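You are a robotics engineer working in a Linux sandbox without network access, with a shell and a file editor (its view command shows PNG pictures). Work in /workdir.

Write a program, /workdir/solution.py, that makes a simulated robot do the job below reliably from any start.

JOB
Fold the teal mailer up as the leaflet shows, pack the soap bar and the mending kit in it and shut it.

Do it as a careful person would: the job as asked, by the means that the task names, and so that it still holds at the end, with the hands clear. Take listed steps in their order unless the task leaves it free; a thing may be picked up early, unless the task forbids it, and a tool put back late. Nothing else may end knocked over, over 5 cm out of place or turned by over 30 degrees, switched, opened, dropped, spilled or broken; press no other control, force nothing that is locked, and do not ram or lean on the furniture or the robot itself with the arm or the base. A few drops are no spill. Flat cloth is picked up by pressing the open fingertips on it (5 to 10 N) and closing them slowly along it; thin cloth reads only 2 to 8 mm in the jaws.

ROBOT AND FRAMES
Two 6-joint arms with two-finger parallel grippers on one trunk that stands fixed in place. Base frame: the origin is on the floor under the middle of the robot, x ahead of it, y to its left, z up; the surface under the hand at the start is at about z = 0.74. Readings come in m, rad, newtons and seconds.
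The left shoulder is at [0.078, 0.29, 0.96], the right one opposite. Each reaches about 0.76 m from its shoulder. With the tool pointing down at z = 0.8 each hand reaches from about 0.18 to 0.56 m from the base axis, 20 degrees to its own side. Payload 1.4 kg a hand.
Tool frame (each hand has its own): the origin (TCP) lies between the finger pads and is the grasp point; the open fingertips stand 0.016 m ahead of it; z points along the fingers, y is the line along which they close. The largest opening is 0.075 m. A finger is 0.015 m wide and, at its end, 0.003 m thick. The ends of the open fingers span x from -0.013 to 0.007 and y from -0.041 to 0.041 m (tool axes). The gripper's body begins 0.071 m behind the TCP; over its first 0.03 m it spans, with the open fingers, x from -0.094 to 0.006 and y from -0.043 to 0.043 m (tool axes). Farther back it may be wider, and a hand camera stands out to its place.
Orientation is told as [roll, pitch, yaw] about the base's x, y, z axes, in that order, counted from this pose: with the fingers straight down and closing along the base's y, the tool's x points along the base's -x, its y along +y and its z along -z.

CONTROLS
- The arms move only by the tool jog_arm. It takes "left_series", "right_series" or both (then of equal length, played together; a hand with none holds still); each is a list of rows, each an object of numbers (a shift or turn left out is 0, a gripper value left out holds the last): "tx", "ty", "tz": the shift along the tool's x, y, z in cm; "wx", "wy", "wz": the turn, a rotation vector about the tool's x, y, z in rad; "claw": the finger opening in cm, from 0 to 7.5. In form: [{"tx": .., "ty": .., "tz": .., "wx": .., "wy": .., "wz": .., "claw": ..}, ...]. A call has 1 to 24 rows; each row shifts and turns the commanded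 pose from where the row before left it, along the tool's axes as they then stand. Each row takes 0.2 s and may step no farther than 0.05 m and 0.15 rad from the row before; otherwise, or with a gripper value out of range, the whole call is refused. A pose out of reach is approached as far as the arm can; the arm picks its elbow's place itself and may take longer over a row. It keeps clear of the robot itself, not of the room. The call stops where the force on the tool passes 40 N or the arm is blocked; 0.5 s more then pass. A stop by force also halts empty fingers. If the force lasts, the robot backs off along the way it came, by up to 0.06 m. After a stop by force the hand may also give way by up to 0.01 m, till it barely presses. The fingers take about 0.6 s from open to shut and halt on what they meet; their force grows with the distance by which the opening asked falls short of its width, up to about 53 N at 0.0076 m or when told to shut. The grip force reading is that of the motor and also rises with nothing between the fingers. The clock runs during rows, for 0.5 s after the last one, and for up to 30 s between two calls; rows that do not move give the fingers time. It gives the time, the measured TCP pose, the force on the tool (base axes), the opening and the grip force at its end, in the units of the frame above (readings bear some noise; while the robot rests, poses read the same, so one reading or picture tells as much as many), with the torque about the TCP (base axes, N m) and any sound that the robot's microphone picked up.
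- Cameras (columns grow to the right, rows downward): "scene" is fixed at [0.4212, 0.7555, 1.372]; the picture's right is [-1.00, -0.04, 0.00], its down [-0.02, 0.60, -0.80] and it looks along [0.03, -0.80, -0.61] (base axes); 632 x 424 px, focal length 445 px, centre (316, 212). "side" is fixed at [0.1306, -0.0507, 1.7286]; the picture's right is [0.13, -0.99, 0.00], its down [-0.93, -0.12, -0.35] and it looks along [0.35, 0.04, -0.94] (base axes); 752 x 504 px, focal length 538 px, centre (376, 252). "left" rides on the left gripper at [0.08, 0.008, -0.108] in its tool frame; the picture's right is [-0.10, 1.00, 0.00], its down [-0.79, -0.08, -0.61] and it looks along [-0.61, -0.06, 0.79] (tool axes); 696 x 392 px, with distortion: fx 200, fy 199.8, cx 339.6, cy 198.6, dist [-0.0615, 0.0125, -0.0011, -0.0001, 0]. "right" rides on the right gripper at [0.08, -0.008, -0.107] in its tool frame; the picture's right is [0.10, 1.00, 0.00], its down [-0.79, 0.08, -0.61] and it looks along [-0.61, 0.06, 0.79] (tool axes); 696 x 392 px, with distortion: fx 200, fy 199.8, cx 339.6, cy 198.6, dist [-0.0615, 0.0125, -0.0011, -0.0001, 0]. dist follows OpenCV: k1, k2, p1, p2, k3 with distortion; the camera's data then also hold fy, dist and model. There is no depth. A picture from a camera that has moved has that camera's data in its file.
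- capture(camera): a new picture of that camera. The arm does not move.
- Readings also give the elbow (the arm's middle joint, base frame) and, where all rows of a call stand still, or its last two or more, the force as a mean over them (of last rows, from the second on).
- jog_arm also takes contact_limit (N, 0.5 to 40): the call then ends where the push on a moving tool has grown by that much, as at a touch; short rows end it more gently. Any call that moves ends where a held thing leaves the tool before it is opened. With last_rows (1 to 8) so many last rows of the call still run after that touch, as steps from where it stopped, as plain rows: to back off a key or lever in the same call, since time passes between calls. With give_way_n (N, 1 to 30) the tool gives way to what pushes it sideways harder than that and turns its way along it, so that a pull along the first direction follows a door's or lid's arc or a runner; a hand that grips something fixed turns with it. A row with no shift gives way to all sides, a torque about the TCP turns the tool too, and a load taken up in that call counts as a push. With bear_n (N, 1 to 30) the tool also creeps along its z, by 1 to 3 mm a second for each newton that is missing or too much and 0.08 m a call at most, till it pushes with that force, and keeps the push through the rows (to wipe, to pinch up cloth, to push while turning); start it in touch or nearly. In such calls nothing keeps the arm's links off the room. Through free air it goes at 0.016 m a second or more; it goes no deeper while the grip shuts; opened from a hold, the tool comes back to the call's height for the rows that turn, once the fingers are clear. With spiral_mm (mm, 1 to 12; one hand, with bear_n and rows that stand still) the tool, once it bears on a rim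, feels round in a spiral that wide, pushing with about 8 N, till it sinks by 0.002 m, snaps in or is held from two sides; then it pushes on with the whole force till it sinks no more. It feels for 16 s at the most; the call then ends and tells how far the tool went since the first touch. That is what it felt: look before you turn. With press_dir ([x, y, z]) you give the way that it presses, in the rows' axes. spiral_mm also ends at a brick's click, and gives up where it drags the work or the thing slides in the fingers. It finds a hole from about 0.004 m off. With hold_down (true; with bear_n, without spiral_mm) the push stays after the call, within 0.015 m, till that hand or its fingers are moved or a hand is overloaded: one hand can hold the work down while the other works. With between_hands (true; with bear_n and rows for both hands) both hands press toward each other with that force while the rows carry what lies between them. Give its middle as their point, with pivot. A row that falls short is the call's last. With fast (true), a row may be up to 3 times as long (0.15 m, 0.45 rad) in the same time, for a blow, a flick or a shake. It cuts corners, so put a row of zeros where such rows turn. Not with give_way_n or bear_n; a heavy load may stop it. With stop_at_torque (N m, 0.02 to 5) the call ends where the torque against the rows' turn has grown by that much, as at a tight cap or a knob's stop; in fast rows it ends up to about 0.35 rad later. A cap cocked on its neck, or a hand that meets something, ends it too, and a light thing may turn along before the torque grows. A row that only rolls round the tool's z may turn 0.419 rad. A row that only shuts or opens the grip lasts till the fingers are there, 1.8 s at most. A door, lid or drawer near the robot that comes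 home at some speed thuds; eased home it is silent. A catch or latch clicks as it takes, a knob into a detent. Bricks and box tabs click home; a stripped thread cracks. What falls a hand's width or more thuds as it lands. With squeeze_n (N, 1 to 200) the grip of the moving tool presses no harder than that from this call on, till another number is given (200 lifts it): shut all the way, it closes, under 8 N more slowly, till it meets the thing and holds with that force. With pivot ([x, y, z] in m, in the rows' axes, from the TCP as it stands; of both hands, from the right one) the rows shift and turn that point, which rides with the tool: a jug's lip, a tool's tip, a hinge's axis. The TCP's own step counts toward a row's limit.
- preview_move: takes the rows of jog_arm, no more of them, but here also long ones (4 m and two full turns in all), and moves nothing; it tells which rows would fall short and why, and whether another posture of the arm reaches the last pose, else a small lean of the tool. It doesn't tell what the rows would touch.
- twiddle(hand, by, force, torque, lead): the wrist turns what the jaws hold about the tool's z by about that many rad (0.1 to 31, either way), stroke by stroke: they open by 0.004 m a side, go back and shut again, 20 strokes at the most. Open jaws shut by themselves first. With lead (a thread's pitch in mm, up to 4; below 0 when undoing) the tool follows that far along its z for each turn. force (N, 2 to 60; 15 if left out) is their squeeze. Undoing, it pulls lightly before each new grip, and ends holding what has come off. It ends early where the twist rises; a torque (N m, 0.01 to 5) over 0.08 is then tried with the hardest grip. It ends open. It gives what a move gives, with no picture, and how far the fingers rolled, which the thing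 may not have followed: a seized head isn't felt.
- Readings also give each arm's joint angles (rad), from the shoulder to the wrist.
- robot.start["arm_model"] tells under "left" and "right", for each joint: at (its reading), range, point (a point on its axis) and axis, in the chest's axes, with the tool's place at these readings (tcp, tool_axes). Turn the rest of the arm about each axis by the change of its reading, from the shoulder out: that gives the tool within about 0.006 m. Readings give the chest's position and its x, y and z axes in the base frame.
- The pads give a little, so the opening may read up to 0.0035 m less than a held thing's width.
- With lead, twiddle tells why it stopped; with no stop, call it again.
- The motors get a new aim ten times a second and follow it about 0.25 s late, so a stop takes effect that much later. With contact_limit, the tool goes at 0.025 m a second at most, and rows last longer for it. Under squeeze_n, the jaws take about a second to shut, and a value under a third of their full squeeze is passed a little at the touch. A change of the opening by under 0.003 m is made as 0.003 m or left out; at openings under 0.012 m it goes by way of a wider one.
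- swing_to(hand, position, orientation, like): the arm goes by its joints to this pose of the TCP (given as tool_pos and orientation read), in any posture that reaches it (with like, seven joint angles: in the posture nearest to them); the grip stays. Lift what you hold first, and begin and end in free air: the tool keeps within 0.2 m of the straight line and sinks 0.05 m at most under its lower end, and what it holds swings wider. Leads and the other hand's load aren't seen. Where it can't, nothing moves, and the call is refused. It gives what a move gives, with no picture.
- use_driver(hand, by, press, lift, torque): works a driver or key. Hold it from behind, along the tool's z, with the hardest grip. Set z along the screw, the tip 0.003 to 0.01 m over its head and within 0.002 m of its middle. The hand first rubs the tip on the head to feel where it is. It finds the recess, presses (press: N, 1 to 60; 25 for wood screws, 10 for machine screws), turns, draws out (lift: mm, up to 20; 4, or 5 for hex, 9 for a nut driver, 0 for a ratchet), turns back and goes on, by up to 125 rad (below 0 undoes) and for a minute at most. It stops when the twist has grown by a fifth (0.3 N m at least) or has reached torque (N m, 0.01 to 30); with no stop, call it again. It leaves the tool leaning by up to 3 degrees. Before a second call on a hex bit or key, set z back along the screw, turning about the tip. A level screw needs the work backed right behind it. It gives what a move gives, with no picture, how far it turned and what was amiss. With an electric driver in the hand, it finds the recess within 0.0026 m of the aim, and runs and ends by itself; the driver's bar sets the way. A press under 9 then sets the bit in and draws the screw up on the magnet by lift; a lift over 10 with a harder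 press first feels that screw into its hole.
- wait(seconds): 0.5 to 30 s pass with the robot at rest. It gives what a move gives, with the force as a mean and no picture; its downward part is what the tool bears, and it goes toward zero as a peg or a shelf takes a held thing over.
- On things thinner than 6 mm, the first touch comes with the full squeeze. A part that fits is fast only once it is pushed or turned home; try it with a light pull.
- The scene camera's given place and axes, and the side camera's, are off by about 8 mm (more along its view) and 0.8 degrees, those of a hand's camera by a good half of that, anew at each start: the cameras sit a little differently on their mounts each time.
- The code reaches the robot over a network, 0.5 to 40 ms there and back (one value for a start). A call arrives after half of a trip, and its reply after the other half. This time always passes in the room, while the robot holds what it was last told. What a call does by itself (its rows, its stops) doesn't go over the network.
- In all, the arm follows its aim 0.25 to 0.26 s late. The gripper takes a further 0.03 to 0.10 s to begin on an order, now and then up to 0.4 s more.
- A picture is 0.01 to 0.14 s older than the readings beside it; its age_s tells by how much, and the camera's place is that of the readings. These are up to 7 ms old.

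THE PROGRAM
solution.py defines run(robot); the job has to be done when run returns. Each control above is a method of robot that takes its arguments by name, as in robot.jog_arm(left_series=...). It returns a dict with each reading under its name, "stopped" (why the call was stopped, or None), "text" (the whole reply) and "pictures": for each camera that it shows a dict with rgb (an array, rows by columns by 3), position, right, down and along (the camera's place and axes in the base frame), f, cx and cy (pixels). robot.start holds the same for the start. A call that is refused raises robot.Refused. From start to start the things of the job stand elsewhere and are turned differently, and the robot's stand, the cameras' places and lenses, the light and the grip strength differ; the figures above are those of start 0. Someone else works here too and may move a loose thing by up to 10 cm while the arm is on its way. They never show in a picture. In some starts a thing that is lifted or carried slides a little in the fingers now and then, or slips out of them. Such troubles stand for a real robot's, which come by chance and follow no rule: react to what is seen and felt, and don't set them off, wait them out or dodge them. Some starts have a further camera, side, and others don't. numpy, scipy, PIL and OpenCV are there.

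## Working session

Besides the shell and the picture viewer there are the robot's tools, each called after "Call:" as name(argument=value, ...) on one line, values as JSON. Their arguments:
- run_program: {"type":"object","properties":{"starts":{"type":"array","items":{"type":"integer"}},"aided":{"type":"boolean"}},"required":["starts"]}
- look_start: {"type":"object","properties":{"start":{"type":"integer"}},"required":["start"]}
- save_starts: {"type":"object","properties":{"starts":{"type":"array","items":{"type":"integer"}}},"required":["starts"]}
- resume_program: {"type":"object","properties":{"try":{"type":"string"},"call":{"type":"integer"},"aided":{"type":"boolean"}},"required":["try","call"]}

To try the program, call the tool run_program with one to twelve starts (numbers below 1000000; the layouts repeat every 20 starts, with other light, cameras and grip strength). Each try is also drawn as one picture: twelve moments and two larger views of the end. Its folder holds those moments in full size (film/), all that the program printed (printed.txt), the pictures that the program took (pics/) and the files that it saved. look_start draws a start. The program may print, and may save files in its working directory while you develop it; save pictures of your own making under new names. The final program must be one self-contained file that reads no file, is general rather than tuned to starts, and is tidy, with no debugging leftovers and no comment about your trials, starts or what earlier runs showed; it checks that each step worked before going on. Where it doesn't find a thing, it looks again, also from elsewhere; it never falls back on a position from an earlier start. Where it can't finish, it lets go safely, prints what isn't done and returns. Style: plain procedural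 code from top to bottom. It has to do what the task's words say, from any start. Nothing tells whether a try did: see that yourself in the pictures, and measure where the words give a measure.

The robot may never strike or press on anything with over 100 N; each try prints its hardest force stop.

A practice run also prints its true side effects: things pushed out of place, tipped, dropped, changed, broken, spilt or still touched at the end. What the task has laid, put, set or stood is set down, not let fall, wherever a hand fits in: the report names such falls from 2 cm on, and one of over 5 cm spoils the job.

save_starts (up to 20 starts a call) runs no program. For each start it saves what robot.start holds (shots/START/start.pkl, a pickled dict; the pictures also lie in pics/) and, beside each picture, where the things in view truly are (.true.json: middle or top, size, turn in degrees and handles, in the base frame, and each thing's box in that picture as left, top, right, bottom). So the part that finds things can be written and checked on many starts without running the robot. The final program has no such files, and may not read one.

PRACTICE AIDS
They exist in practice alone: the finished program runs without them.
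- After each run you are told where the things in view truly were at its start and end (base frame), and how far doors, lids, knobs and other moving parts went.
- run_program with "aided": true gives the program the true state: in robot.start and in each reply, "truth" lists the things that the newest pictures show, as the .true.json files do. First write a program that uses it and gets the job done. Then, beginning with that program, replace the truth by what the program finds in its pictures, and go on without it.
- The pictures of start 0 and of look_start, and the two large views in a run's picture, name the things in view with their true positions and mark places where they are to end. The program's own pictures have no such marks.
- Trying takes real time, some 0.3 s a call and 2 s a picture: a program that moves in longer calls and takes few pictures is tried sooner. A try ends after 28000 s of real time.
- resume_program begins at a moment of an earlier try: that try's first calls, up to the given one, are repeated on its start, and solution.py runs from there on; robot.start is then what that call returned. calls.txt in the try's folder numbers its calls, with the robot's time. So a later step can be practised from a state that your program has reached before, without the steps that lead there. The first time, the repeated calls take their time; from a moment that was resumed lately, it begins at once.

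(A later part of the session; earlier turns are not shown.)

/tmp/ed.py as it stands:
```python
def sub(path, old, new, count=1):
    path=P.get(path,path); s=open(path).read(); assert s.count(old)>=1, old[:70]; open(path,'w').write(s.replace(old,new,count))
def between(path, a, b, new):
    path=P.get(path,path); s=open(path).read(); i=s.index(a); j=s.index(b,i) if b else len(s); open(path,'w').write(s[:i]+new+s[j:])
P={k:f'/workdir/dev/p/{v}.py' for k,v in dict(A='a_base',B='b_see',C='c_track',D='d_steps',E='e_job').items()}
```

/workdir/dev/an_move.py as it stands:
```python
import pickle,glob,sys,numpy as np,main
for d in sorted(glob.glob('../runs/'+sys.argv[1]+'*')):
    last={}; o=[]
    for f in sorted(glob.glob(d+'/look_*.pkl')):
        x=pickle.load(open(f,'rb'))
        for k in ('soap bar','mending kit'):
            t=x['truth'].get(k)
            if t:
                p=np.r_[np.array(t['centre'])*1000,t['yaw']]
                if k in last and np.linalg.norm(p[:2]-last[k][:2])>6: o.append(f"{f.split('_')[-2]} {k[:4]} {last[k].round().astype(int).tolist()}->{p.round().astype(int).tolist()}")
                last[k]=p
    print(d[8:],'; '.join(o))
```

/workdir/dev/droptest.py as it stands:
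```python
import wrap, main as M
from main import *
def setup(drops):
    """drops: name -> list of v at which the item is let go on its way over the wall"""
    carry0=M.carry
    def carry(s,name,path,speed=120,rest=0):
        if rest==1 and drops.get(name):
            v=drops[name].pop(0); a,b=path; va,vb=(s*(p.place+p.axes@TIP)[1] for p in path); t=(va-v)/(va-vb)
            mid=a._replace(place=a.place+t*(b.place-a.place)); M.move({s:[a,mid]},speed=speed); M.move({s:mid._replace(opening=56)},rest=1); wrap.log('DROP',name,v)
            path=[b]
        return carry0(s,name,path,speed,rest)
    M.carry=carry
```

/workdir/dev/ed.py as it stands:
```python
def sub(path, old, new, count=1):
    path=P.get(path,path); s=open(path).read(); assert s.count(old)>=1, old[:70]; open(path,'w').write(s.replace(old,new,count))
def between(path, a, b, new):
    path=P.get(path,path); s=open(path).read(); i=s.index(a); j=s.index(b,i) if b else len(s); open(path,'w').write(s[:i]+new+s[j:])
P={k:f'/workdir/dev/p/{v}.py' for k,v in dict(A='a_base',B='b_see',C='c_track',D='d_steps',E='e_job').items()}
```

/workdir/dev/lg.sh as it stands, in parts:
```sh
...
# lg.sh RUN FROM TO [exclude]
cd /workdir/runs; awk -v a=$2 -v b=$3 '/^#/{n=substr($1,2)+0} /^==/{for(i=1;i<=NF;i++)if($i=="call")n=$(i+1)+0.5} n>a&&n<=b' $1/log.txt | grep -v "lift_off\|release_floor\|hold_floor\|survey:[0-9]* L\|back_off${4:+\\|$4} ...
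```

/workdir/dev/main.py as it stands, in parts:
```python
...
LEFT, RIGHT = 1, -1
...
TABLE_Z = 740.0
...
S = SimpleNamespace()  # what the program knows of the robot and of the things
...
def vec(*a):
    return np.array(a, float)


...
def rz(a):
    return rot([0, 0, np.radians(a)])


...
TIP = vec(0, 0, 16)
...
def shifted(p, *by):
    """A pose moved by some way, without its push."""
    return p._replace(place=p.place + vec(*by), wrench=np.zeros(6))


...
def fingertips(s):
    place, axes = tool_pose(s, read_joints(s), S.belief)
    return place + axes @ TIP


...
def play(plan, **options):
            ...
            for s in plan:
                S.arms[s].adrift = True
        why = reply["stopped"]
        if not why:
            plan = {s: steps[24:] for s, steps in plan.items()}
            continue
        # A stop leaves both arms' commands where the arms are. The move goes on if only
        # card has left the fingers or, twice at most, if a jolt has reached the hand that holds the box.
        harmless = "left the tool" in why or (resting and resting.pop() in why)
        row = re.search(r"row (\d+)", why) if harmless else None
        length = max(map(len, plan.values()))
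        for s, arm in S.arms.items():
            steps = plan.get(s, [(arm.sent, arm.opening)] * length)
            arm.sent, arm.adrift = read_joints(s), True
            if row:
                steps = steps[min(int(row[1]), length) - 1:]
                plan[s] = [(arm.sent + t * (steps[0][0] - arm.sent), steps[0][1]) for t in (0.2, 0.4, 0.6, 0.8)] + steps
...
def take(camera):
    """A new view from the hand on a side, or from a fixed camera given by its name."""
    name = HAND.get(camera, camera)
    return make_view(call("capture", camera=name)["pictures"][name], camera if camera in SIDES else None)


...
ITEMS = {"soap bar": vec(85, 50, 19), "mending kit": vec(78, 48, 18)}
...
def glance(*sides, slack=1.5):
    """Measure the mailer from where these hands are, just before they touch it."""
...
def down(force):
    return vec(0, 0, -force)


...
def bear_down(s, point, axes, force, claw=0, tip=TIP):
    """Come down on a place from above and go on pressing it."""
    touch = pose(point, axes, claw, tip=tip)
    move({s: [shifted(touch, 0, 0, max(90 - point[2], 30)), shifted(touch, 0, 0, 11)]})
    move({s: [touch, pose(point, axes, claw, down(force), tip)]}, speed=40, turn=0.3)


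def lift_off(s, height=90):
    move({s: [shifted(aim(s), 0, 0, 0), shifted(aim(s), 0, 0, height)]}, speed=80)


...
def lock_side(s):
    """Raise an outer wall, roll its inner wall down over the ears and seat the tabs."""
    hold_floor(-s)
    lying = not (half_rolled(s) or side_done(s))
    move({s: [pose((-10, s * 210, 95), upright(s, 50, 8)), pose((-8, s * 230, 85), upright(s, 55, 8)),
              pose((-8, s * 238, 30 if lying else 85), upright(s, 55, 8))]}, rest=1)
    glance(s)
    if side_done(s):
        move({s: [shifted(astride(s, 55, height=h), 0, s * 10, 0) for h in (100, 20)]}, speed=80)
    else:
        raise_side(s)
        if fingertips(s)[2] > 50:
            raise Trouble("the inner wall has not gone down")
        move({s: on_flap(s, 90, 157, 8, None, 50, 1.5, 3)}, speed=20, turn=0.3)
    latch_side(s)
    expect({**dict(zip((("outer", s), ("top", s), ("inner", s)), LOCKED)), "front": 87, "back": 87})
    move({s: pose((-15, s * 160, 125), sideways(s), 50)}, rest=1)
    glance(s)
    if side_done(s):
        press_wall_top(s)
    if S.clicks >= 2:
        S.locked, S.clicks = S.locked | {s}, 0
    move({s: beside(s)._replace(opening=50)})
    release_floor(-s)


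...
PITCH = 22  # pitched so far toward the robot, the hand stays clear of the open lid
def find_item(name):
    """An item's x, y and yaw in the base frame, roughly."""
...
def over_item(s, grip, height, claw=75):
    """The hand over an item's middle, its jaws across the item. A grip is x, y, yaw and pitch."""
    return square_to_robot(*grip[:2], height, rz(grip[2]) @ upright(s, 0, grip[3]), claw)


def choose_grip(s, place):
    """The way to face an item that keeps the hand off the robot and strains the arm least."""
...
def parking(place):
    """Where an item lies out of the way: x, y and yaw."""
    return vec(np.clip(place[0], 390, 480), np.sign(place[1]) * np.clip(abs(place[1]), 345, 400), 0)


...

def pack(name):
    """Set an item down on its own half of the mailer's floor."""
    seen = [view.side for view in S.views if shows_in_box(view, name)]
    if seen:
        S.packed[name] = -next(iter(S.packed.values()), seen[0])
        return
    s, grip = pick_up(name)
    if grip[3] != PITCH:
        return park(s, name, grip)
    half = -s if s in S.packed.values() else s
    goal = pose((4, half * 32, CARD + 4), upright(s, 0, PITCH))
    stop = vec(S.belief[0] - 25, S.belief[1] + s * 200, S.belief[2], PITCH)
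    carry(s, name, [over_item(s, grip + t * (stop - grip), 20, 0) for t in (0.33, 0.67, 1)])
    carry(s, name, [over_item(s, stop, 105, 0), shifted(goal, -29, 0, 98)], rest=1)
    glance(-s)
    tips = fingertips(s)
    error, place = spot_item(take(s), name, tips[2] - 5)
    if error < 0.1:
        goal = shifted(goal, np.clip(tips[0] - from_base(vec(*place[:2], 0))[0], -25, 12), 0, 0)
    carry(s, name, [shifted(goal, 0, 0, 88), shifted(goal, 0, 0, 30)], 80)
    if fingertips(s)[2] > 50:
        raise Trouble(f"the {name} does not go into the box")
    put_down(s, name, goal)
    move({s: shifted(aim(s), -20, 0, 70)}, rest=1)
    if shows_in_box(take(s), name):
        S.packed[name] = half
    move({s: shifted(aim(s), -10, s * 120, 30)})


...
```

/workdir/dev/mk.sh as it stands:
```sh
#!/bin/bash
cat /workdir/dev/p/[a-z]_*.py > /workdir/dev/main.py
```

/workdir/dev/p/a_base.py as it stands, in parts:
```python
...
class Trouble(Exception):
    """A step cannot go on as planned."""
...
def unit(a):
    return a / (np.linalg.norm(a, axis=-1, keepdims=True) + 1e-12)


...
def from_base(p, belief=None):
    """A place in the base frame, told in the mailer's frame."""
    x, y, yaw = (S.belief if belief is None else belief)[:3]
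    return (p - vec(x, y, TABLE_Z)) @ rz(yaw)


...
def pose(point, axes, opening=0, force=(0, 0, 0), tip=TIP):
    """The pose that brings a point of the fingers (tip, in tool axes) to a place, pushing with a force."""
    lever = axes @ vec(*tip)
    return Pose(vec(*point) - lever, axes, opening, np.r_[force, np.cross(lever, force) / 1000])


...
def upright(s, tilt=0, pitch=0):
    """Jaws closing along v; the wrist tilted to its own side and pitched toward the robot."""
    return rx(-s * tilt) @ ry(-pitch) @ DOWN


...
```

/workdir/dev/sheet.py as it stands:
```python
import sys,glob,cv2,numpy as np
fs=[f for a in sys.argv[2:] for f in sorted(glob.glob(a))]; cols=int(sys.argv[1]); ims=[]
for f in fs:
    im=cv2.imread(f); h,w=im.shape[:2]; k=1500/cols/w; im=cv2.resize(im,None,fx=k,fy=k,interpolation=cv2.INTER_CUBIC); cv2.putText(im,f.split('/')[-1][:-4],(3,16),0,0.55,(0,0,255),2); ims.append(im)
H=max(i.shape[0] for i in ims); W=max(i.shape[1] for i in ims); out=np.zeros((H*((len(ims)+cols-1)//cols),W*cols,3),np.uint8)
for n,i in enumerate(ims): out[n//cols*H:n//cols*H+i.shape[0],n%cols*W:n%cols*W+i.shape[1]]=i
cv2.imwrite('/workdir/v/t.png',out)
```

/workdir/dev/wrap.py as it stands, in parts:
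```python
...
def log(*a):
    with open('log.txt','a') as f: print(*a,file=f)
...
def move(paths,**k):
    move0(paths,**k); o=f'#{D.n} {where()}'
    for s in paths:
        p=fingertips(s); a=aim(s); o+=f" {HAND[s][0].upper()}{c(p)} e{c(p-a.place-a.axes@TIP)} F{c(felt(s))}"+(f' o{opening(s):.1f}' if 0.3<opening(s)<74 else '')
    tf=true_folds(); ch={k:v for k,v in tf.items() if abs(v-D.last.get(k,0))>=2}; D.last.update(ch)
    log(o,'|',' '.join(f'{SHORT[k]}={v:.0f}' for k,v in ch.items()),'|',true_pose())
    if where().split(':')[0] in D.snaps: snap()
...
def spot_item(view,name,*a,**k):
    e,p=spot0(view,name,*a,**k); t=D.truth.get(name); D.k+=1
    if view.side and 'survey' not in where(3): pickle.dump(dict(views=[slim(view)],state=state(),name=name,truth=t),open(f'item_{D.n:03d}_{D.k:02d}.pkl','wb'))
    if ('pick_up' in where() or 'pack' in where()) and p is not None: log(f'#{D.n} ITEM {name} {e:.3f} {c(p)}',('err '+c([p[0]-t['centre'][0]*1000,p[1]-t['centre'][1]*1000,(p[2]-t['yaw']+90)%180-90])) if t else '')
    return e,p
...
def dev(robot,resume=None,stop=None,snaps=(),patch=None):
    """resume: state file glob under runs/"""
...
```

View /workdir/runs/102_start22/film.png

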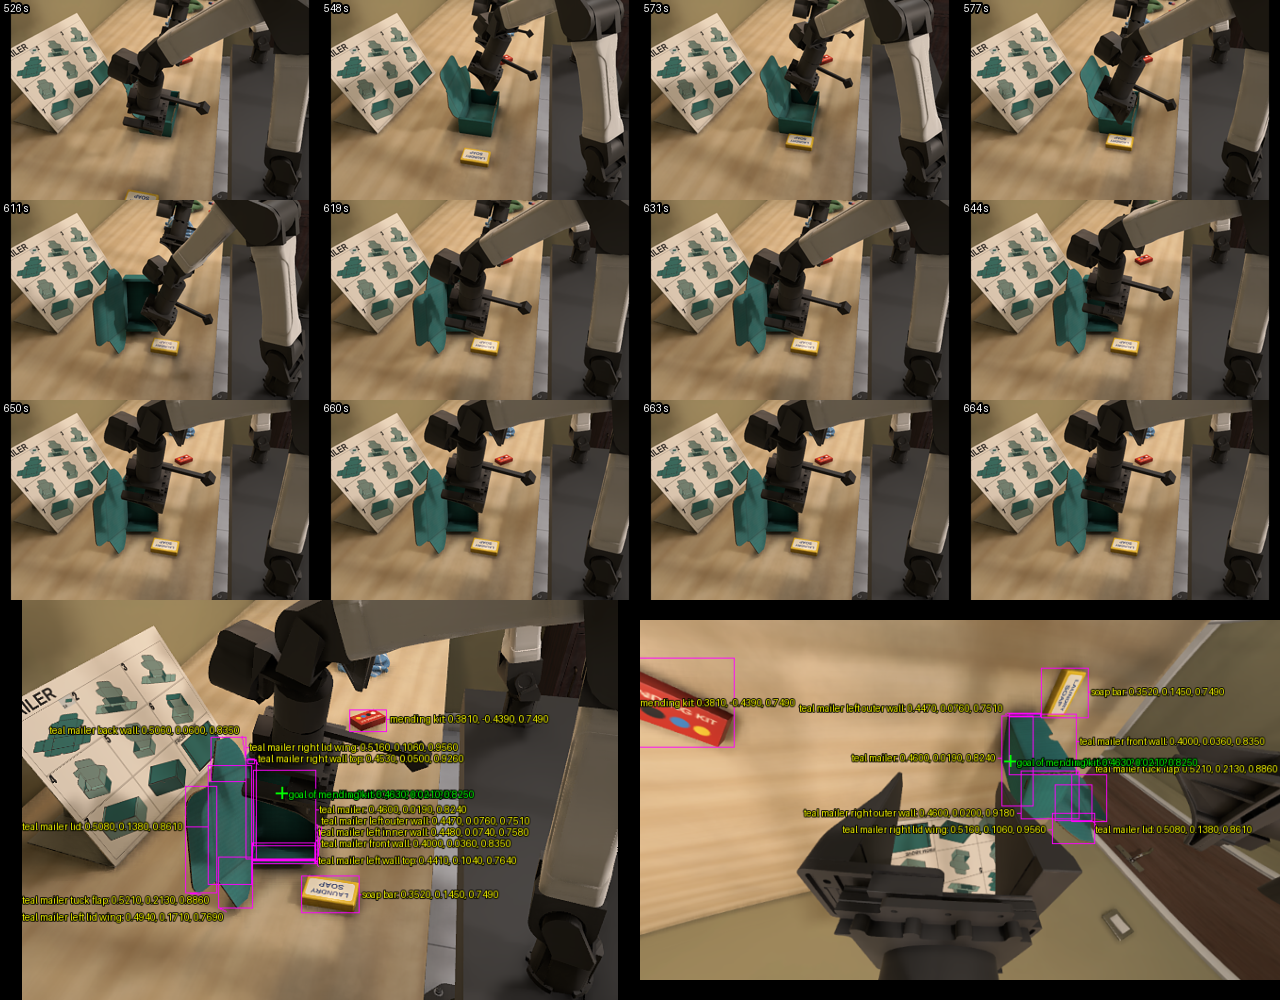

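```bash
cd /workdir/dev; python - <<'E'
from ed import *
between('D','def slide_out(s, name, place):','    move({s: [over_item(s, grip, 35)','''def near_robot(place):
    return place[0] < 270


def cramped(place):
    """Whether an item lies too near the robot or the box for the open jaws."""
    return near_robot(place) or abs(from_base(vec(*place[:2], 0))[1]) < 172


def slide_out(s, name, place):
    """With the fingertips on it, slide an item out into the open. Gives its new place."""
    way = 90 * unit(np.r_[parking(place)[:2] - place[:2], 0])
    start, end = (from_base(vec(*place[:2], TABLE_Z + ITEMS[name][2]) + t * way) for t in (0, 1))
    axes = rz(-S.belief[2]) @ (upright(s, 0, -25) if near_robot(place) else upright(s, 25, PITCH))
    bear_down(s, start, axes, 4)
    move({s: pose(end, axes, 0, down(4) + 2 * unit(end - start))}, speed=60)
    lift_off(s)
    return place + way


def pick_up(name):
    """Hover over an item till a look confirms its place, then take it. Gives the hand and its grip."""
    place = find_item(name)
    s = LEFT if from_base(vec(*place[:2], 0))[1] > 0 else RIGHT
    for look in range(9):
        grip, near = choose_grip(s, place), cramped(place)
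        move({s: over_item(s, grip, 110 if near or look == 0 else 60)}, rest=1)
        error, place = spot_item(take(s), name)
        if error > 0.15:
            raise Trouble(f"the {name} is no longer where it was")
        settled = look > 0 and error < 0.06 and np.linalg.norm(place[:2] - grip[:2]) < 8
        grip[:3] = *place[:2], grip[2] + (place[2] - grip[2] + 90) % 180 - 90
        if settled and not near:
            break
        if settled:
            place = slide_out(s, name, place)
    else:
        raise Trouble(f"the {name} does not lie as it can be taken")
''')
E
./mk.sh; cd ..; cat > solution.py <<'E'
import sys; sys.path.insert(0,'/workdir/dev')
from wrap import dev
import droptest, main as M
def run(robot):
    droptest.setup({'soap bar':[120,100],'mending kit':[95]})
    dev(robot,resume='099_start22/state_271.pkl',stop='wing',snaps=('survey','slide_out'),patch=M.survey)
E
```

```text
(no output)
```

Call:
resume_program(try="runs/099_start22", call=271, aided=true)

```text
start 22: the program ran to its end; ended at 703 s after 154 calls; force stops 0; side effects: none; picture: runs/103_start22/film.png
truly, at the start (base frame, m): teal mailer middle [0.393, -0.157, 0.741], turned -78.0 degrees; soap bar middle [0.365, 0.246, 0.749], turned 29.0 degrees; teal mailer inside top [0.397, -0.156, 0.743], turned -78.0 degrees; mending kit middle [0.381, -0.439, 0.749], turned 48.0 degrees; teal mailer left front ear middle [0.288, -0.069, 0.741], turned to -0.0 degrees (shut 90.0, open 0.0); teal mailer left inner wall middle [0.353, 0.028, 0.741], turned to 0.0 degrees (shut 90.0, open 0.0); teal mailer left wall top middle [0.36, -0.006, 0.741], turned to 0.0 degrees (shut 90.0, open 0.0); teal mailer left outer wall middle [0.368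, -0.04, 0.741], turned to -0.0 degrees (shut 90.0, open 0.0); teal mailer right front ear middle [0.334, -0.281, 0.741], turned to -0.0 degrees (shut 90.0, open 0.0); teal mailer left back ear middle [0.452, -0.033, 0.741], turned to 0.0 degrees (shut 90.0, open 0.0); teal mailer front wall middle [0.31, -0.175, 0.741], turned to 0.0 degrees (shut 90.0, open 0.0); teal mailer right outer wall middle [0.418, -0.274, 0.741], turned to -0.0 degrees (shut 90.0, open 0.0); teal mailer right wall top middle [0.426, -0.309, 0.741], turned to 0.0 degrees (shut 90.0, open 0.0); teal mailer right inner wall middle [0.433, -0.342, 0.741], turned to 0.0 degrees (shut 90.0, open 0.0); teal mailer right back ear middle [0.498, -0.246, 0.741], turned to 0.0 degrees (shut 90.0, open 0.0); teal mailer back wall middle [0.477, -0.139, 0.741], turned to -0.0 degrees (shut 90.0, open 0.0)
truly, at the end (base frame, m): teal mailer middle [0.387, 0.003, 0.741], turned -89.0 degrees; soap bar middle [0.385, 0.035, 0.752], turned -1.0 degrees; teal mailer inside top [0.391, 0.003, 0.743], turned -89.0 degrees; mending kit middle [0.387, -0.029, 0.752], turned 0.0 degrees; teal mailer right wall top middle [0.389, -0.082, 0.805], turned to 81.1 degrees (shut 90.0, open 0.0); teal mailer left wall top middle [0.386, 0.088, 0.805], turned to 80.5 degrees (shut 90.0, open 0.0); teal mailer right lid wing middle [0.462, -0.096, 0.854], turned to -1.1 degrees (shut 90.0, open 0.0); teal mailer left lid wing middle [0.453, 0.103, 0.856], turned to 15.5 degrees (shut 90.0, open 0.0); teal mailer right outer wall middle [0.389, -0.086, 0.773], turned to 89.6 degrees (shut 90.0, open 0.0); teal mailer left outer wall middle [0.386, 0.091, 0.773], turned to 89.6 degrees (shut 90.0, open 0.0); teal mailer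 right inner wall middle [0.388, -0.078, 0.775], turned to 98.2 degrees (shut 90.0, open 0.0); teal mailer left inner wall middle [0.386, 0.084, 0.775], turned to 98.8 degrees (shut 90.0, open 0.0); teal mailer lid middle [0.46, 0.004, 0.854], turned to -20.1 degrees (shut 90.0, open 0.0); teal mailer front wall middle [0.333, 0.002, 0.773], turned to 89.5 degrees (shut 90.0, open 0.0); teal mailer tuck flap middle [0.489, 0.004, 0.928], turned to -0.8 degrees (shut 90.0, open 0.0); teal mailer back wall middle [0.442, 0.004, 0.773], turned to 89.4 degrees (shut 90.0, open 0.0)
truly, parts that move: teal mailer left front ear turns from 90 (shut) to 0 (open) degrees: -0 at the start, -0 to 89.5 on the way, 89.5 at the end; teal mailer left inner wall turns from 90 (shut) to 0 (open) degrees: 0 at the start, 0 to 98.8 on the way, 98.8 at the end; teal mailer left wall top turns from 90 (shut) to 0 (open) degrees: 0 at the start, 0 to 80.5 on the way, 80.5 at the end; teal mailer left outer wall turns from 90 (shut) to 0 (open) degrees: -0 at the start, -0 to 89.9 on the way, 89.6 at the end; teal mailer right front ear turns from 90 (shut) to 0 (open) degrees: -0 at the start, -0 to 90 on the way, 89.5 at the end; teal mailer left back ear turns from 90 (shut) to 0 (open) degrees: 0 at the start, 0 to 89.5 on the way, 89.5 at the end; teal mailer front wall turns from 90 (shut) to 0 (open) degrees: 0 at the start, 0 to 89.5 on the way, 89.5 at the end; teal mailer right outer wall turns from 90 (shut) to 0 (open) degrees: -0 at the start, -0 to 90.4 on the way, 89.6 at the end
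Trouble with packing the soap bar: the soap bar is not in the fingers.
Trouble with packing the soap bar: the soap bar is not in the fingers.
Trouble with packing the mending kit: the mending kit is not in the fingers.
```

```bash
cd /workdir/dev; sed 's/<attempt:[0-9]*//; s/ |  | / | /' ../runs/103_start22/log.txt | cut -c1-150 | grep -v "REVIEW\|lift_off\|back_off\|survey:[0-9]* L\|drag" | head -120; python an_move.py 103; python sheet.py 5 '../runs/103_start22/snap*'
```

```text
#275 LOOK survey:799<run:1642 400/465 at 404,-3,0 d-1,-1,0 err -4,7,1,1 |  
== packing the soap bar call 275 t=527 real=5 clicks=0
#276 pick_up:1350 L-21,341,110 e-1,-1,0 F0,0,-1 | -4,7,1,1
#277 ITEM soap bar 0.024 385,342,-1 err 11,-4,-2
#278 pick_up:1350 L-24,343,58 e-3,-2,-2 F0,0,1 | -4,7,1,1
#279 ITEM soap bar 0.024 386,341,-1 err 12,-5,-2
#280 pick_up:1362 L-25,342,4 e-4,-2,-1 F0,0,1 | -4,7,1,1
#281 pick_up:1364 L-25,342,3 e-4,-2,-2 F0,0,1 o49.6 | -4,7,1,1
#282 carry:1319 L-23,342,19 e-2,-2,-1 F0,0,1 o49.6 | -4,7,1,1
#283 carry:1319 L-29,200,18 e-2,0,-2 F0,0,1 o49.6 | -4,7,1,1
#284 pack:1419 L-28,121,103 e-2,1,-2 F0,0,0 o49.6 | -4,7,1,1
#285 ! pack:1419 heard: thud
#285 pack:1419 L-28,120,103 e-2,0,-2 F0,0,1 o55.7 | -4,7,1,1
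DROP soap bar 120
#286 carry:1319 L-25,32,106 e0,0,1 F0,0,-1 o10.4 | -4,7,1,1
PRINT Trouble with packing the soap bar: the soap bar is not in the fingers.
#297 LOOK survey:799<recover:1590 390/473 at 404,-1,0 d0,1,0 err -4,5,1,1 |  
== packing the soap bar call 297 t=551 real=42 clicks=0
#298 pick_up:1350 L-21,117,110 e3,-1,0 F0,0,0 | -4,5,1,1
#299 ITEM soap bar 0.020 382,117,0 err 8,-6,-2
#300 pick_up:1350 L-20,117,110 e3,-1,0 F0,0,1 | -4,5,1,1
#301 ITEM soap bar 0.022 382,118,0 err 8,-5,-2
#302 bear_down:875 L-27,118,28 e-4,0,-2 F0,1,2 | -4,5,1,1
#303 bear_down:876 L-27,117,21 e-4,-1,2 F1,0,-6 | -4,5,1,1
#304 slide_out:1339 L-18,206,21 e3,-3,2 F0,3,-4 | -4,5,1,1
#307 pick_up:1350 L-18,209,60 e2,0,0 F0,0,0 | -4,5,1,1
#308 ITEM soap bar 0.024 392,203,0 err 10,-6,-2
#309 pick_up:1350 L-13,205,59 e0,1,-1 F0,0,0 | -4,5,1,1
#310 ITEM soap bar 0.024 391,203,0 err 9,-6,-2
#311 pick_up:1362 L-18,205,3 e-3,1,-2 F0,0,0 | -4,5,1,1
#312 pick_up:1364 L-17,205,3 e-3,0,-2 F0,0,1 o49.6 | -4,5,1,1
#313 carry:1319 L-16,204,18 e-1,0,-2 F0,0,0 o49.6 | -4,5,1,1
#314 carry:1319 L-30,201,17 e-4,2,-3 F0,0,1 o49.6 | -4,5,1,1
#315 pack:1419 L-27,101,102 e-1,1,-3 F0,0,1 o49.6 | -4,5,1,1
#316 pack:1419 L-24,99,104 e1,0,-2 F0,0,0 o55.7 | -3,0,1,2
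DROP soap bar 100
#317 carry:1319 L-23,32,104 e2,0,-1 F0,0,1 o13.7 | -3,0,1,2
PRINT Trouble with packing the soap bar: the soap bar is not in the fingers.
#329 LOOK survey:799<recover:1590 413/477 at 405,-7,1 d1,-5,1 err -4,6,1,1 |  
== sliding the mailer call 329 t=588 real=100 clicks=0
#340 LOOK survey:799 404/472 at 395,-3,0 d5,-3,0 err -5,6,1,1 |  
== packing the soap bar call 340 t=606 real=126 clicks=0
#341 pick_up:1350 L-16,133,109 e0,0,-2 F0,0,1 o73.0 | -5,6,1,1
#342 ITEM soap bar 0.018 378,129,9 err 7,-7,-2
#343 pick_up:1350 L-16,132,108 e0,0,-2 F0,0,1 o73.0 | -5,6,1,1
#344 ITEM soap bar 0.018 378,130,9 err 7,-6,-2
#345 bear_down:875 L-21,132,27 e-4,-1,-3 F-1,2,4 | -5,6,1,1
#346 bear_down:876 L-19,131,21 e-3,-2,2 F0,0,-5 | -5,6,1,1
#347 slide_out:1339 L-6,221,21 e5,-2,2 F-1,3,-4 | -5,6,1,1
#350 pick_up:1350 L-12,223,59 e0,0,-1 F0,0,1 | -5,6,1,1
#351 ITEM soap bar 0.026 392,217,10 err 9,-6,-2
#352 pick_up:1350 L-2,220,59 e0,0,-2 F0,0,0 | -5,6,1,1
#353 ITEM soap bar 0.023 392,218,10 err 9,-5,-2
#354 pick_up:1362 L-6,222,3 e-4,1,-2 F0,0,1 | -5,6,1,1
#355 pick_up:1364 L-4,222,3 e-2,1,-2 F0,0,2 o49.6 | -5,6,1,1
#356 carry:1319 L-5,223,17 e-3,2,-3 F0,0,2 o49.6 | -5,6,1,1
#357 carry:1319 L-29,200,17 e-4,0,-3 F0,0,2 o49.6 | -5,6,1,1
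#358 carry:1319 L-27,34,101 e-2,2,-4 F0,0,2 o49.6 | -5,6,1,1
#359 LOOK glance:813<pack:1420 153/215 at 395,-3,0 d0,0,0 err -5,6,1,1 |  
#360 ITEM soap bar 0.051 373,34,7 err 8,-3,5
#361 carry:1319 L-5,32,32 e-4,0,-5 F0,0,1 o49.6 | -5,6,1,1
#362 put_down:1370 L-5,33,7 e-5,1,0 F1,0,-3 o49.6 | -5,6,1,1
#363 put_down:1371 L-3,31,7 e-2,-1,0 F0,0,0 o57.6 | -7,9,1,0
#364 put_down:1373 L0,29,36 e1,-3,-1 F0,0,0 o57.6 | -7,9,1,0
#365 pack:1429 L-19,31,106 e1,0,-1 F0,0,1 o57.6 | -7,9,1,0
#367 pack:1432 L-30,151,135 e0,-1,-2 F0,0,1 o57.6 | -7,9,1,0
#371 LOOK survey:799 383/463 at 393,-1,-1 d-1,2,-1 err -6,7,1,1 |  
== packing the mending kit call 371 t=639 real=177 clicks=0
#372 pick_up:1350 R-7,-449,109 e0,-1,-1 F0,0,1 | -6,7,1,1
#373 ITEM mending kit 0.012 376,-446,46 err -5,-7,-2
#374 pick_up:1350 R-11,-445,57 e-3,1,-3 F0,0,1 | -6,7,1,1
#375 ITEM mending kit 0.011 375,-446,46 err -6,-7,-2
#376 pick_up:1362 R-12,-445,5 e-3,1,0 F0,0,-1 | -6,7,1,1
#377 pick_up:1364 R-8,-447,4 e1,-2,-1 F0,0,0 o46.5 | -6,7,1,1
#378 carry:1319 R-11,-445,18 e-2,0,-2 F0,0,1 o46.5 | -6,7,1,1
#379 carry:1319 R-22,-201,17 e-1,0,-3 F-1,0,3 o46.5 | -6,7,1,1
#380 pack:1419 R-25,-96,103 e-1,-1,-2 F0,0,1 o46.5 | -6,7,1,1
#381 pack:1419 R-25,-96,102 e-1,-1,-3 F0,0,1 o56.4 | -6,7,1,1
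DROP mending kit 95
#382 carry:1319 R-25,-31,104 e0,1,-1 F0,0,0 o14.4 | -6,7,1,1
PRINT Trouble with packing the mending kit: the mending kit is not in the fingers.
#394 LOOK survey:799<recover:1590 375/462 at 392,-1,-2 d-1,0,0 err -5,7,1,2 |  
== packing the mending kit call 394 t=667 real=217 clicks=0
#395 pick_up:1350 R-23,-127,108 e1,1,-2 F-1,0,1 | -5,7,1,2
#396 ITEM mending kit 0.014 364,-129,-2 err 0,-7,-1
#397 pick_up:1350 R-24,-128,107 e0,1,-3 F-1,0,1 | -5,7,1,2
#398 ITEM mending kit 0.015 364,-128,-2 err 0,-6,-1
#399 bear_down:875 R-27,-128,27 e-2,0,-2 F-1,-1,3 | -5,7,1,2
#400 bear_down:876 R-26,-127,19 e-1,1,1 F0,-1,-2 | -5,7,1,2
#401 slide_out:1339 R-8,-213,19 e4,4,1 F0,-3,-4 | -5,7,1,2
#404 pick_up:1350 R-12,-217,58 e0,0,-2 F-1,0,1 | -5,7,1,2
#405 ITEM mending kit 0.016 382,-212,-2 err -2,-7,-1
#406 pick_up:1350 R-4,-211,58 e0,0,-2 F-1,0,1 | -5,7,1,2
#407 ITEM mending kit 0.015 382,-212,-2 err -2,-7,-1
#408 pick_up:1362 R-7,-211,3 e-2,0,-2 F-1,0,2 | -5,7,1,2
#409 pick_up:1364 R-7,-212,3 e-2,-1,-2 F-1,0,2 o46.5 | -5,7,1,2
#410 carry:1319 R-6,-212,18 e-1,-1,-2 F-1,0,1 o46.5 | -5,7,1,2
#411 carry:1319 R-22,-202,16 e-2,-1,-4 F-1,0,3 o46.5 | -5,7,1,2
#412 carry:1319 R-26,-32,102 e-1,0,-3 F0,0,1 o46.5 | -5,7,1,2
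#413 LOOK glance:813<pack:1420 159/193 at 393,-2,-1 d0,-1,0 err -5,8,1,1 |  
#414 ITEM mending kit 0.009 369,-32,178 err 4,-5,-2
#415 carry:1319 R-3,-33,33 e-3,-1,-4 F0,0,2 o46.5 | -5,8,1,1
#416 put_down:1370 R-3,-32,5 e-3,0,-2 F0,0,-2 o46.5 | -5,8,1,1
#417 put_down:1371 R-2,-31,6 e-2,1,-1 F0,0,0 o56.6 | -6,4,1,2
#418 put_down:1373 R0,-32,36 e-1,1,-1 F0,0,0 o56.6 | -6,4,1,2
#419 pack:1429 R-20,-33,105 e0,-1,-2 F0,0,1 o56.6 | -6,4,1,2
#421 pack:1432 R-31,-154,136 e-1,-2,-1 F0,0,0 o56.6 | -6,4,1,2
#425 LOOK survey:799 371/469 at 392,-4,-1 d-1,-2,1 err -5,7,1,2 |  
== wing call 425 t=703 real=271 clicks=0
103_start22 297 soap [374, 346, 749, 1]->[374, 123, 749, 2]; 329 soap [374, 123, 749, 2]->[371, 136, 749, 11]; 359 soap [371, 136, 749, 11]->[365, 37, 847, 2]; 371 soap [365, 37, 847, 2]->[386, 36, 752, -1]; 394 mend [381, -439, 749, 48]->[364, -122, 749, -1]; 413 mend [364, -122, 749, -1]->[365, -27, 849, 0]; 425 mend [365, -27, 849, 0]->[387, -29, 752, 0]
```

View /workdir/v/t.png

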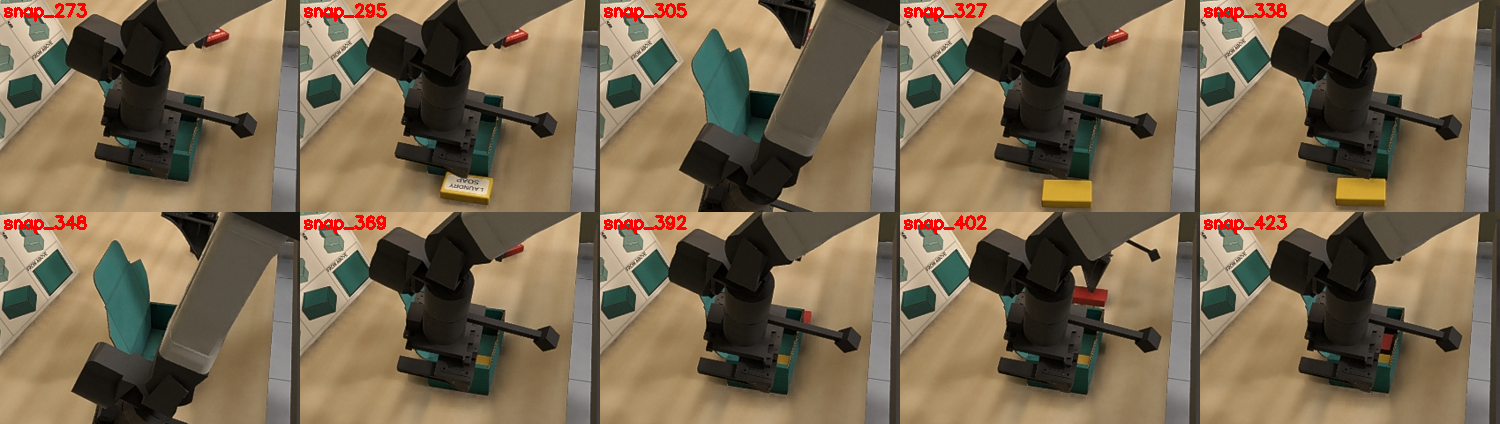

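```bash
cd /workdir/dev; python - <<'E'
from ed import *
between('D','''    carry(s, name, [over_item(s, grip + t * (stop - grip), 20, 0) for t in (0.33, 0.67, 1)])''','''    if fingertips(s)[2] > 50:
        raise Trouble(f"the {name} does not go''','''    carry(s, name, [over_item(s, grip + t * (stop - grip), 20, 0) for t in (0.33, 0.67, 1)], rest=1)
    glance(-s)
    goal = shifted(goal, check_grip(s, name, stop), 0, 0)
    carry(s, name, [over_item(s, stop, 105, 0), shifted(goal, -29, 0, 98), shifted(goal, 0, 0, 90),
                    shifted(goal, 0, 0, 78), shifted(goal, 0, 0, 30)], 110)
''')
sub('D','''def pack(name):''','''def check_grip(s, name, grip):
    """Grip an item afresh if it has slid down to the table. Gives how far the fingers are ahead of its middle."""
    view, tips = take(s), fingertips(s)
    carried, lying = spot_item(view, name, tips[2] - 3), spot_item(view, name)
    if lying[0] < carried[0]:
        move({s: [over_item(s, grip, 5, claw) for claw in (0, 0, ITEMS[name][1] + 8)]}, speed=40, rest=3)
        move({s: over_item(s, grip, 5, 0)}, rest=3)
    error, place = min(carried, lying, key=lambda found: found[0])
    return np.clip(tips[0] - from_base(vec(*place[:2], 0))[0], -25, 12) if error < 0.1 else 0


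def pack(name):''')
sub('A','''        harmless = "left the tool" in why or (resting and resting.pop() in why)''','''        harmless = ("left the tool" in why and not S.held) or (resting and resting.pop() in why)''')
E
./mk.sh; sed -i "s/if ('pick_up' in where() or 'pack' in where())/if ('pick_up' in where() or 'pack' in where() or 'check_grip' in where())/" wrap.py
cat > droptest.py <<'E'
import wrap, main as M
from main import *
def setup(drops):
    """drops: name -> list of v at which the item is let go on its way over the wall; 'slide': sinks to the table in the fingers"""
    carry0=M.carry
    def carry(s,name,path,speed=120,rest=0):
        if rest==1 and drops.get(name) and drops[name][0]=='slide':
            drops[name].pop(0); p=path[0]
            M.move({s:shifted(p,0,0,-3)}); M.move({s:shifted(p,0,0,-3)._replace(opening=56)},rest=2); M.move({s:shifted(p,0,0,-3)},rest=3); wrap.log('SLIDE',name)
        elif speed==110 and drops.get(name):
            v=drops[name].pop(0); a,b=path[:2]; va,vb=(s*(p.place+p.axes@TIP)[1] for p in path[:2]); t=(va-v)/(va-vb)
            mid=a._replace(place=a.place+t*(b.place-a.place)); M.move({s:[a,mid]},speed=speed); M.move({s:mid._replace(opening=56)},rest=1); wrap.log('DROP',name,v)
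            path=[mid]
        return carry0(s,name,path,speed,rest)
    M.carry=carry
E
cd ..; cat > solution.py <<'E'
import sys; sys.path.insert(0,'/workdir/dev')
from wrap import dev
import droptest, main as M
def run(robot):
    droptest.setup({'soap bar':['slide'],'mending kit':[76]})
    dev(robot,resume='099_start22/state_271.pkl',snaps=('start_wing',),patch=M.survey)
E
cd dev; python dry.py 4f | tail -22
```

```text
pulling the walls up by the left ears 297s 123 calls 44 pics
   latch_side:1230<lock_side:1259  apart (28, 'body/g-1')
locking the left side 351s 148 calls 48 pics
turning the right ears in 391s 163 calls 51 pics
pulling the walls up by the right ears 427s 183 calls 54 pics
   latch_side:1230<lock_side:1259  apart (28, 'g-1/body')
locking the right side 481s 208 calls 58 pics
sliding the mailer 495s 214 calls 62 pics
   put soap bar [369.  32.   0.]
packing the soap bar 520s 229 calls 69 pics
   put mending kit [369. -32.   0.]
packing the mending kit 545s 244 calls 76 pics
folding the left wing 592s 263 calls 79 pics
folding the right wing 640s 282 calls 82 pics
   fold_tuck:1527<run:1662  apart (28, 'body/g1')
folding the tuck flap 677s 295 calls 85 pics
   steer:362<shut_lid:1556  apart (28, 'cam/g-1')
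   steer:362<shut_lid:1556  apart (28, 'cam/g-1')
   steer:362<shut_lid:1556  apart (28, 'cam/g-1')
   shut_lid:1560<run:1662  apart (28, 'cam/g-1')
shutting the lid 722s 322 calls 88 pics
The mailer is folded, packed and shut.
```

Call:
resume_program(try="runs/099_start22", call=271, aided=true)

```text
start 22: the program ran to its end; ended at 825 s after 185 calls; force stops 0; side effects: care kit was dropped, not set down; mending kit was let fall 7 cm into its place; picture: runs/104_start22/film.png
truly, at the start (base frame, m): teal mailer middle [0.393, -0.157, 0.741], turned -78.0 degrees; soap bar middle [0.365, 0.246, 0.749], turned 29.0 degrees; teal mailer inside top [0.397, -0.156, 0.743], turned -78.0 degrees; mending kit middle [0.381, -0.439, 0.749], turned 48.0 degrees; teal mailer left front ear middle [0.288, -0.069, 0.741], turned to -0.0 degrees (shut 90.0, open 0.0); teal mailer left inner wall middle [0.353, 0.028, 0.741], turned to 0.0 degrees (shut 90.0, open 0.0); teal mailer left wall top middle [0.36, -0.006, 0.741], turned to 0.0 degrees (shut 90.0, open 0.0); teal mailer left outer wall middle [0.368, -0.04, 0.741], turned to -0.0 degrees (shut 90.0, open 0.0); teal mailer right front ear middle [0.334, -0.281, 0.741], turned to -0.0 degrees (shut 90.0, open 0.0); teal mailer left back ear middle [0.452, -0.033, 0.741], turned to 0.0 degrees (shut 90.0, open 0.0); teal mailer front wall middle [0.31, -0.175, 0.741], turned to 0.0 degrees (shut 90.0, open 0.0); teal mailer right outer wall middle [0.418, -0.274, 0.741], turned to -0.0 degrees (shut 90.0, open 0.0); teal mailer right wall top middle [0.426, -0.309, 0.741], turned to 0.0 degrees (shut 90.0, open 0.0); teal mailer right inner wall middle [0.433, -0.342, 0.741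], turned to 0.0 degrees (shut 90.0, open 0.0); teal mailer right back ear middle [0.498, -0.246, 0.741], turned to 0.0 degrees (shut 90.0, open 0.0); teal mailer back wall middle [0.477, -0.139, 0.741], turned to -0.0 degrees (shut 90.0, open 0.0)
truly, at the end (base frame, m): teal mailer middle [0.389, 0.002, 0.741], turned -89.0 degrees; soap bar middle [0.391, 0.027, 0.752], turned 0.0 degrees; teal mailer inside top [0.393, 0.003, 0.743], turned -89.0 degrees; mending kit middle [0.379, -0.047, 0.752], turned 1.0 degrees; teal mailer right wall top middle [0.39, -0.083, 0.805], turned to 81.4 degrees (shut 90.0, open 0.0); teal mailer left wall top middle [0.389, 0.088, 0.805], turned to 80.8 degrees (shut 90.0, open 0.0); teal mailer right lid wing middle [0.388, -0.074, 0.788], turned to 92.0 degrees (shut 90.0, open 0.0); teal mailer left lid wing middle [0.386, 0.078, 0.788], turned to 92.5 degrees (shut 90.0, open 0.0); teal mailer right outer wall middle [0.39, -0.086, 0.773], turned to 89.6 degrees (shut 90.0, open 0.0); teal mailer left outer wall middle [0.388, 0.091, 0.773], turned to 89.6 degrees (shut 90.0, open 0.0); teal mailer left inner wall middle [0.389, 0.084, 0.775], turned to 98.5 degrees (shut 90.0, open 0.0); teal mailer lid middle [0.39, 0.003, 0.811], turned to 81.4 degrees (shut 90.0, open 0.0); teal mailer tuck flap middle [0.338, 0.002, 0.79], turned to 97.3 degrees (shut 90.0, open 0.0); teal mailer front wall middle [0.335, 0.002, 0.773], turned to 89.6 degrees (shut 90.0, open 0.0); teal mailer back wall middle [0.443, 0.003, 0.773], turned to 91.1 degrees (shut 90.0, open 0.0); mailer leaflet middle [0.791, -0.059, 0.873], turned -97.0 degrees
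truly, parts that move: teal mailer left front ear turns from 90 (shut) to 0 (open) degrees: -0 at the start, -0 to 89.5 on the way, 89.5 at the end; teal mailer left inner wall turns from 90 (shut) to 0 (open) degrees: 0 at the start, 0 to 98.8 on the way, 98.5 at the end; teal mailer left wall top turns from 90 (shut) to 0 (open) degrees: 0 at the start, 0 to 80.8 on the way, 80.8 at the end; teal mailer left outer wall turns from 90 (shut) to 0 (open) degrees: -0 at the start, -0 to 90.4 on the way, 89.6 at the end; teal mailer right front ear turns from 90 (shut) to 0 (open) degrees: -0 at the start, -0 to -0 on the way, -0 at the end; teal mailer left back ear turns from 90 (shut) to 0 (open) degrees: 0 at the start, 0 to 89.5 on the way, 89.5 at the end; teal mailer front wall turns from 90 (shut) to 0 (open) degrees: 0 at the start, 0 to 89.6 on the way, 89.6 at the end; teal mailer right outer wall turns from 90 (shut) to 0 (open) degrees: -0 at the start, -0 to 90.4 on the way, 89.6 at the end
Trouble with packing the mending kit: the mending kit is not in the fingers.
Trouble with folding the left wing: the mailer is not as it was.
The mailer is folded, packed and shut.
```

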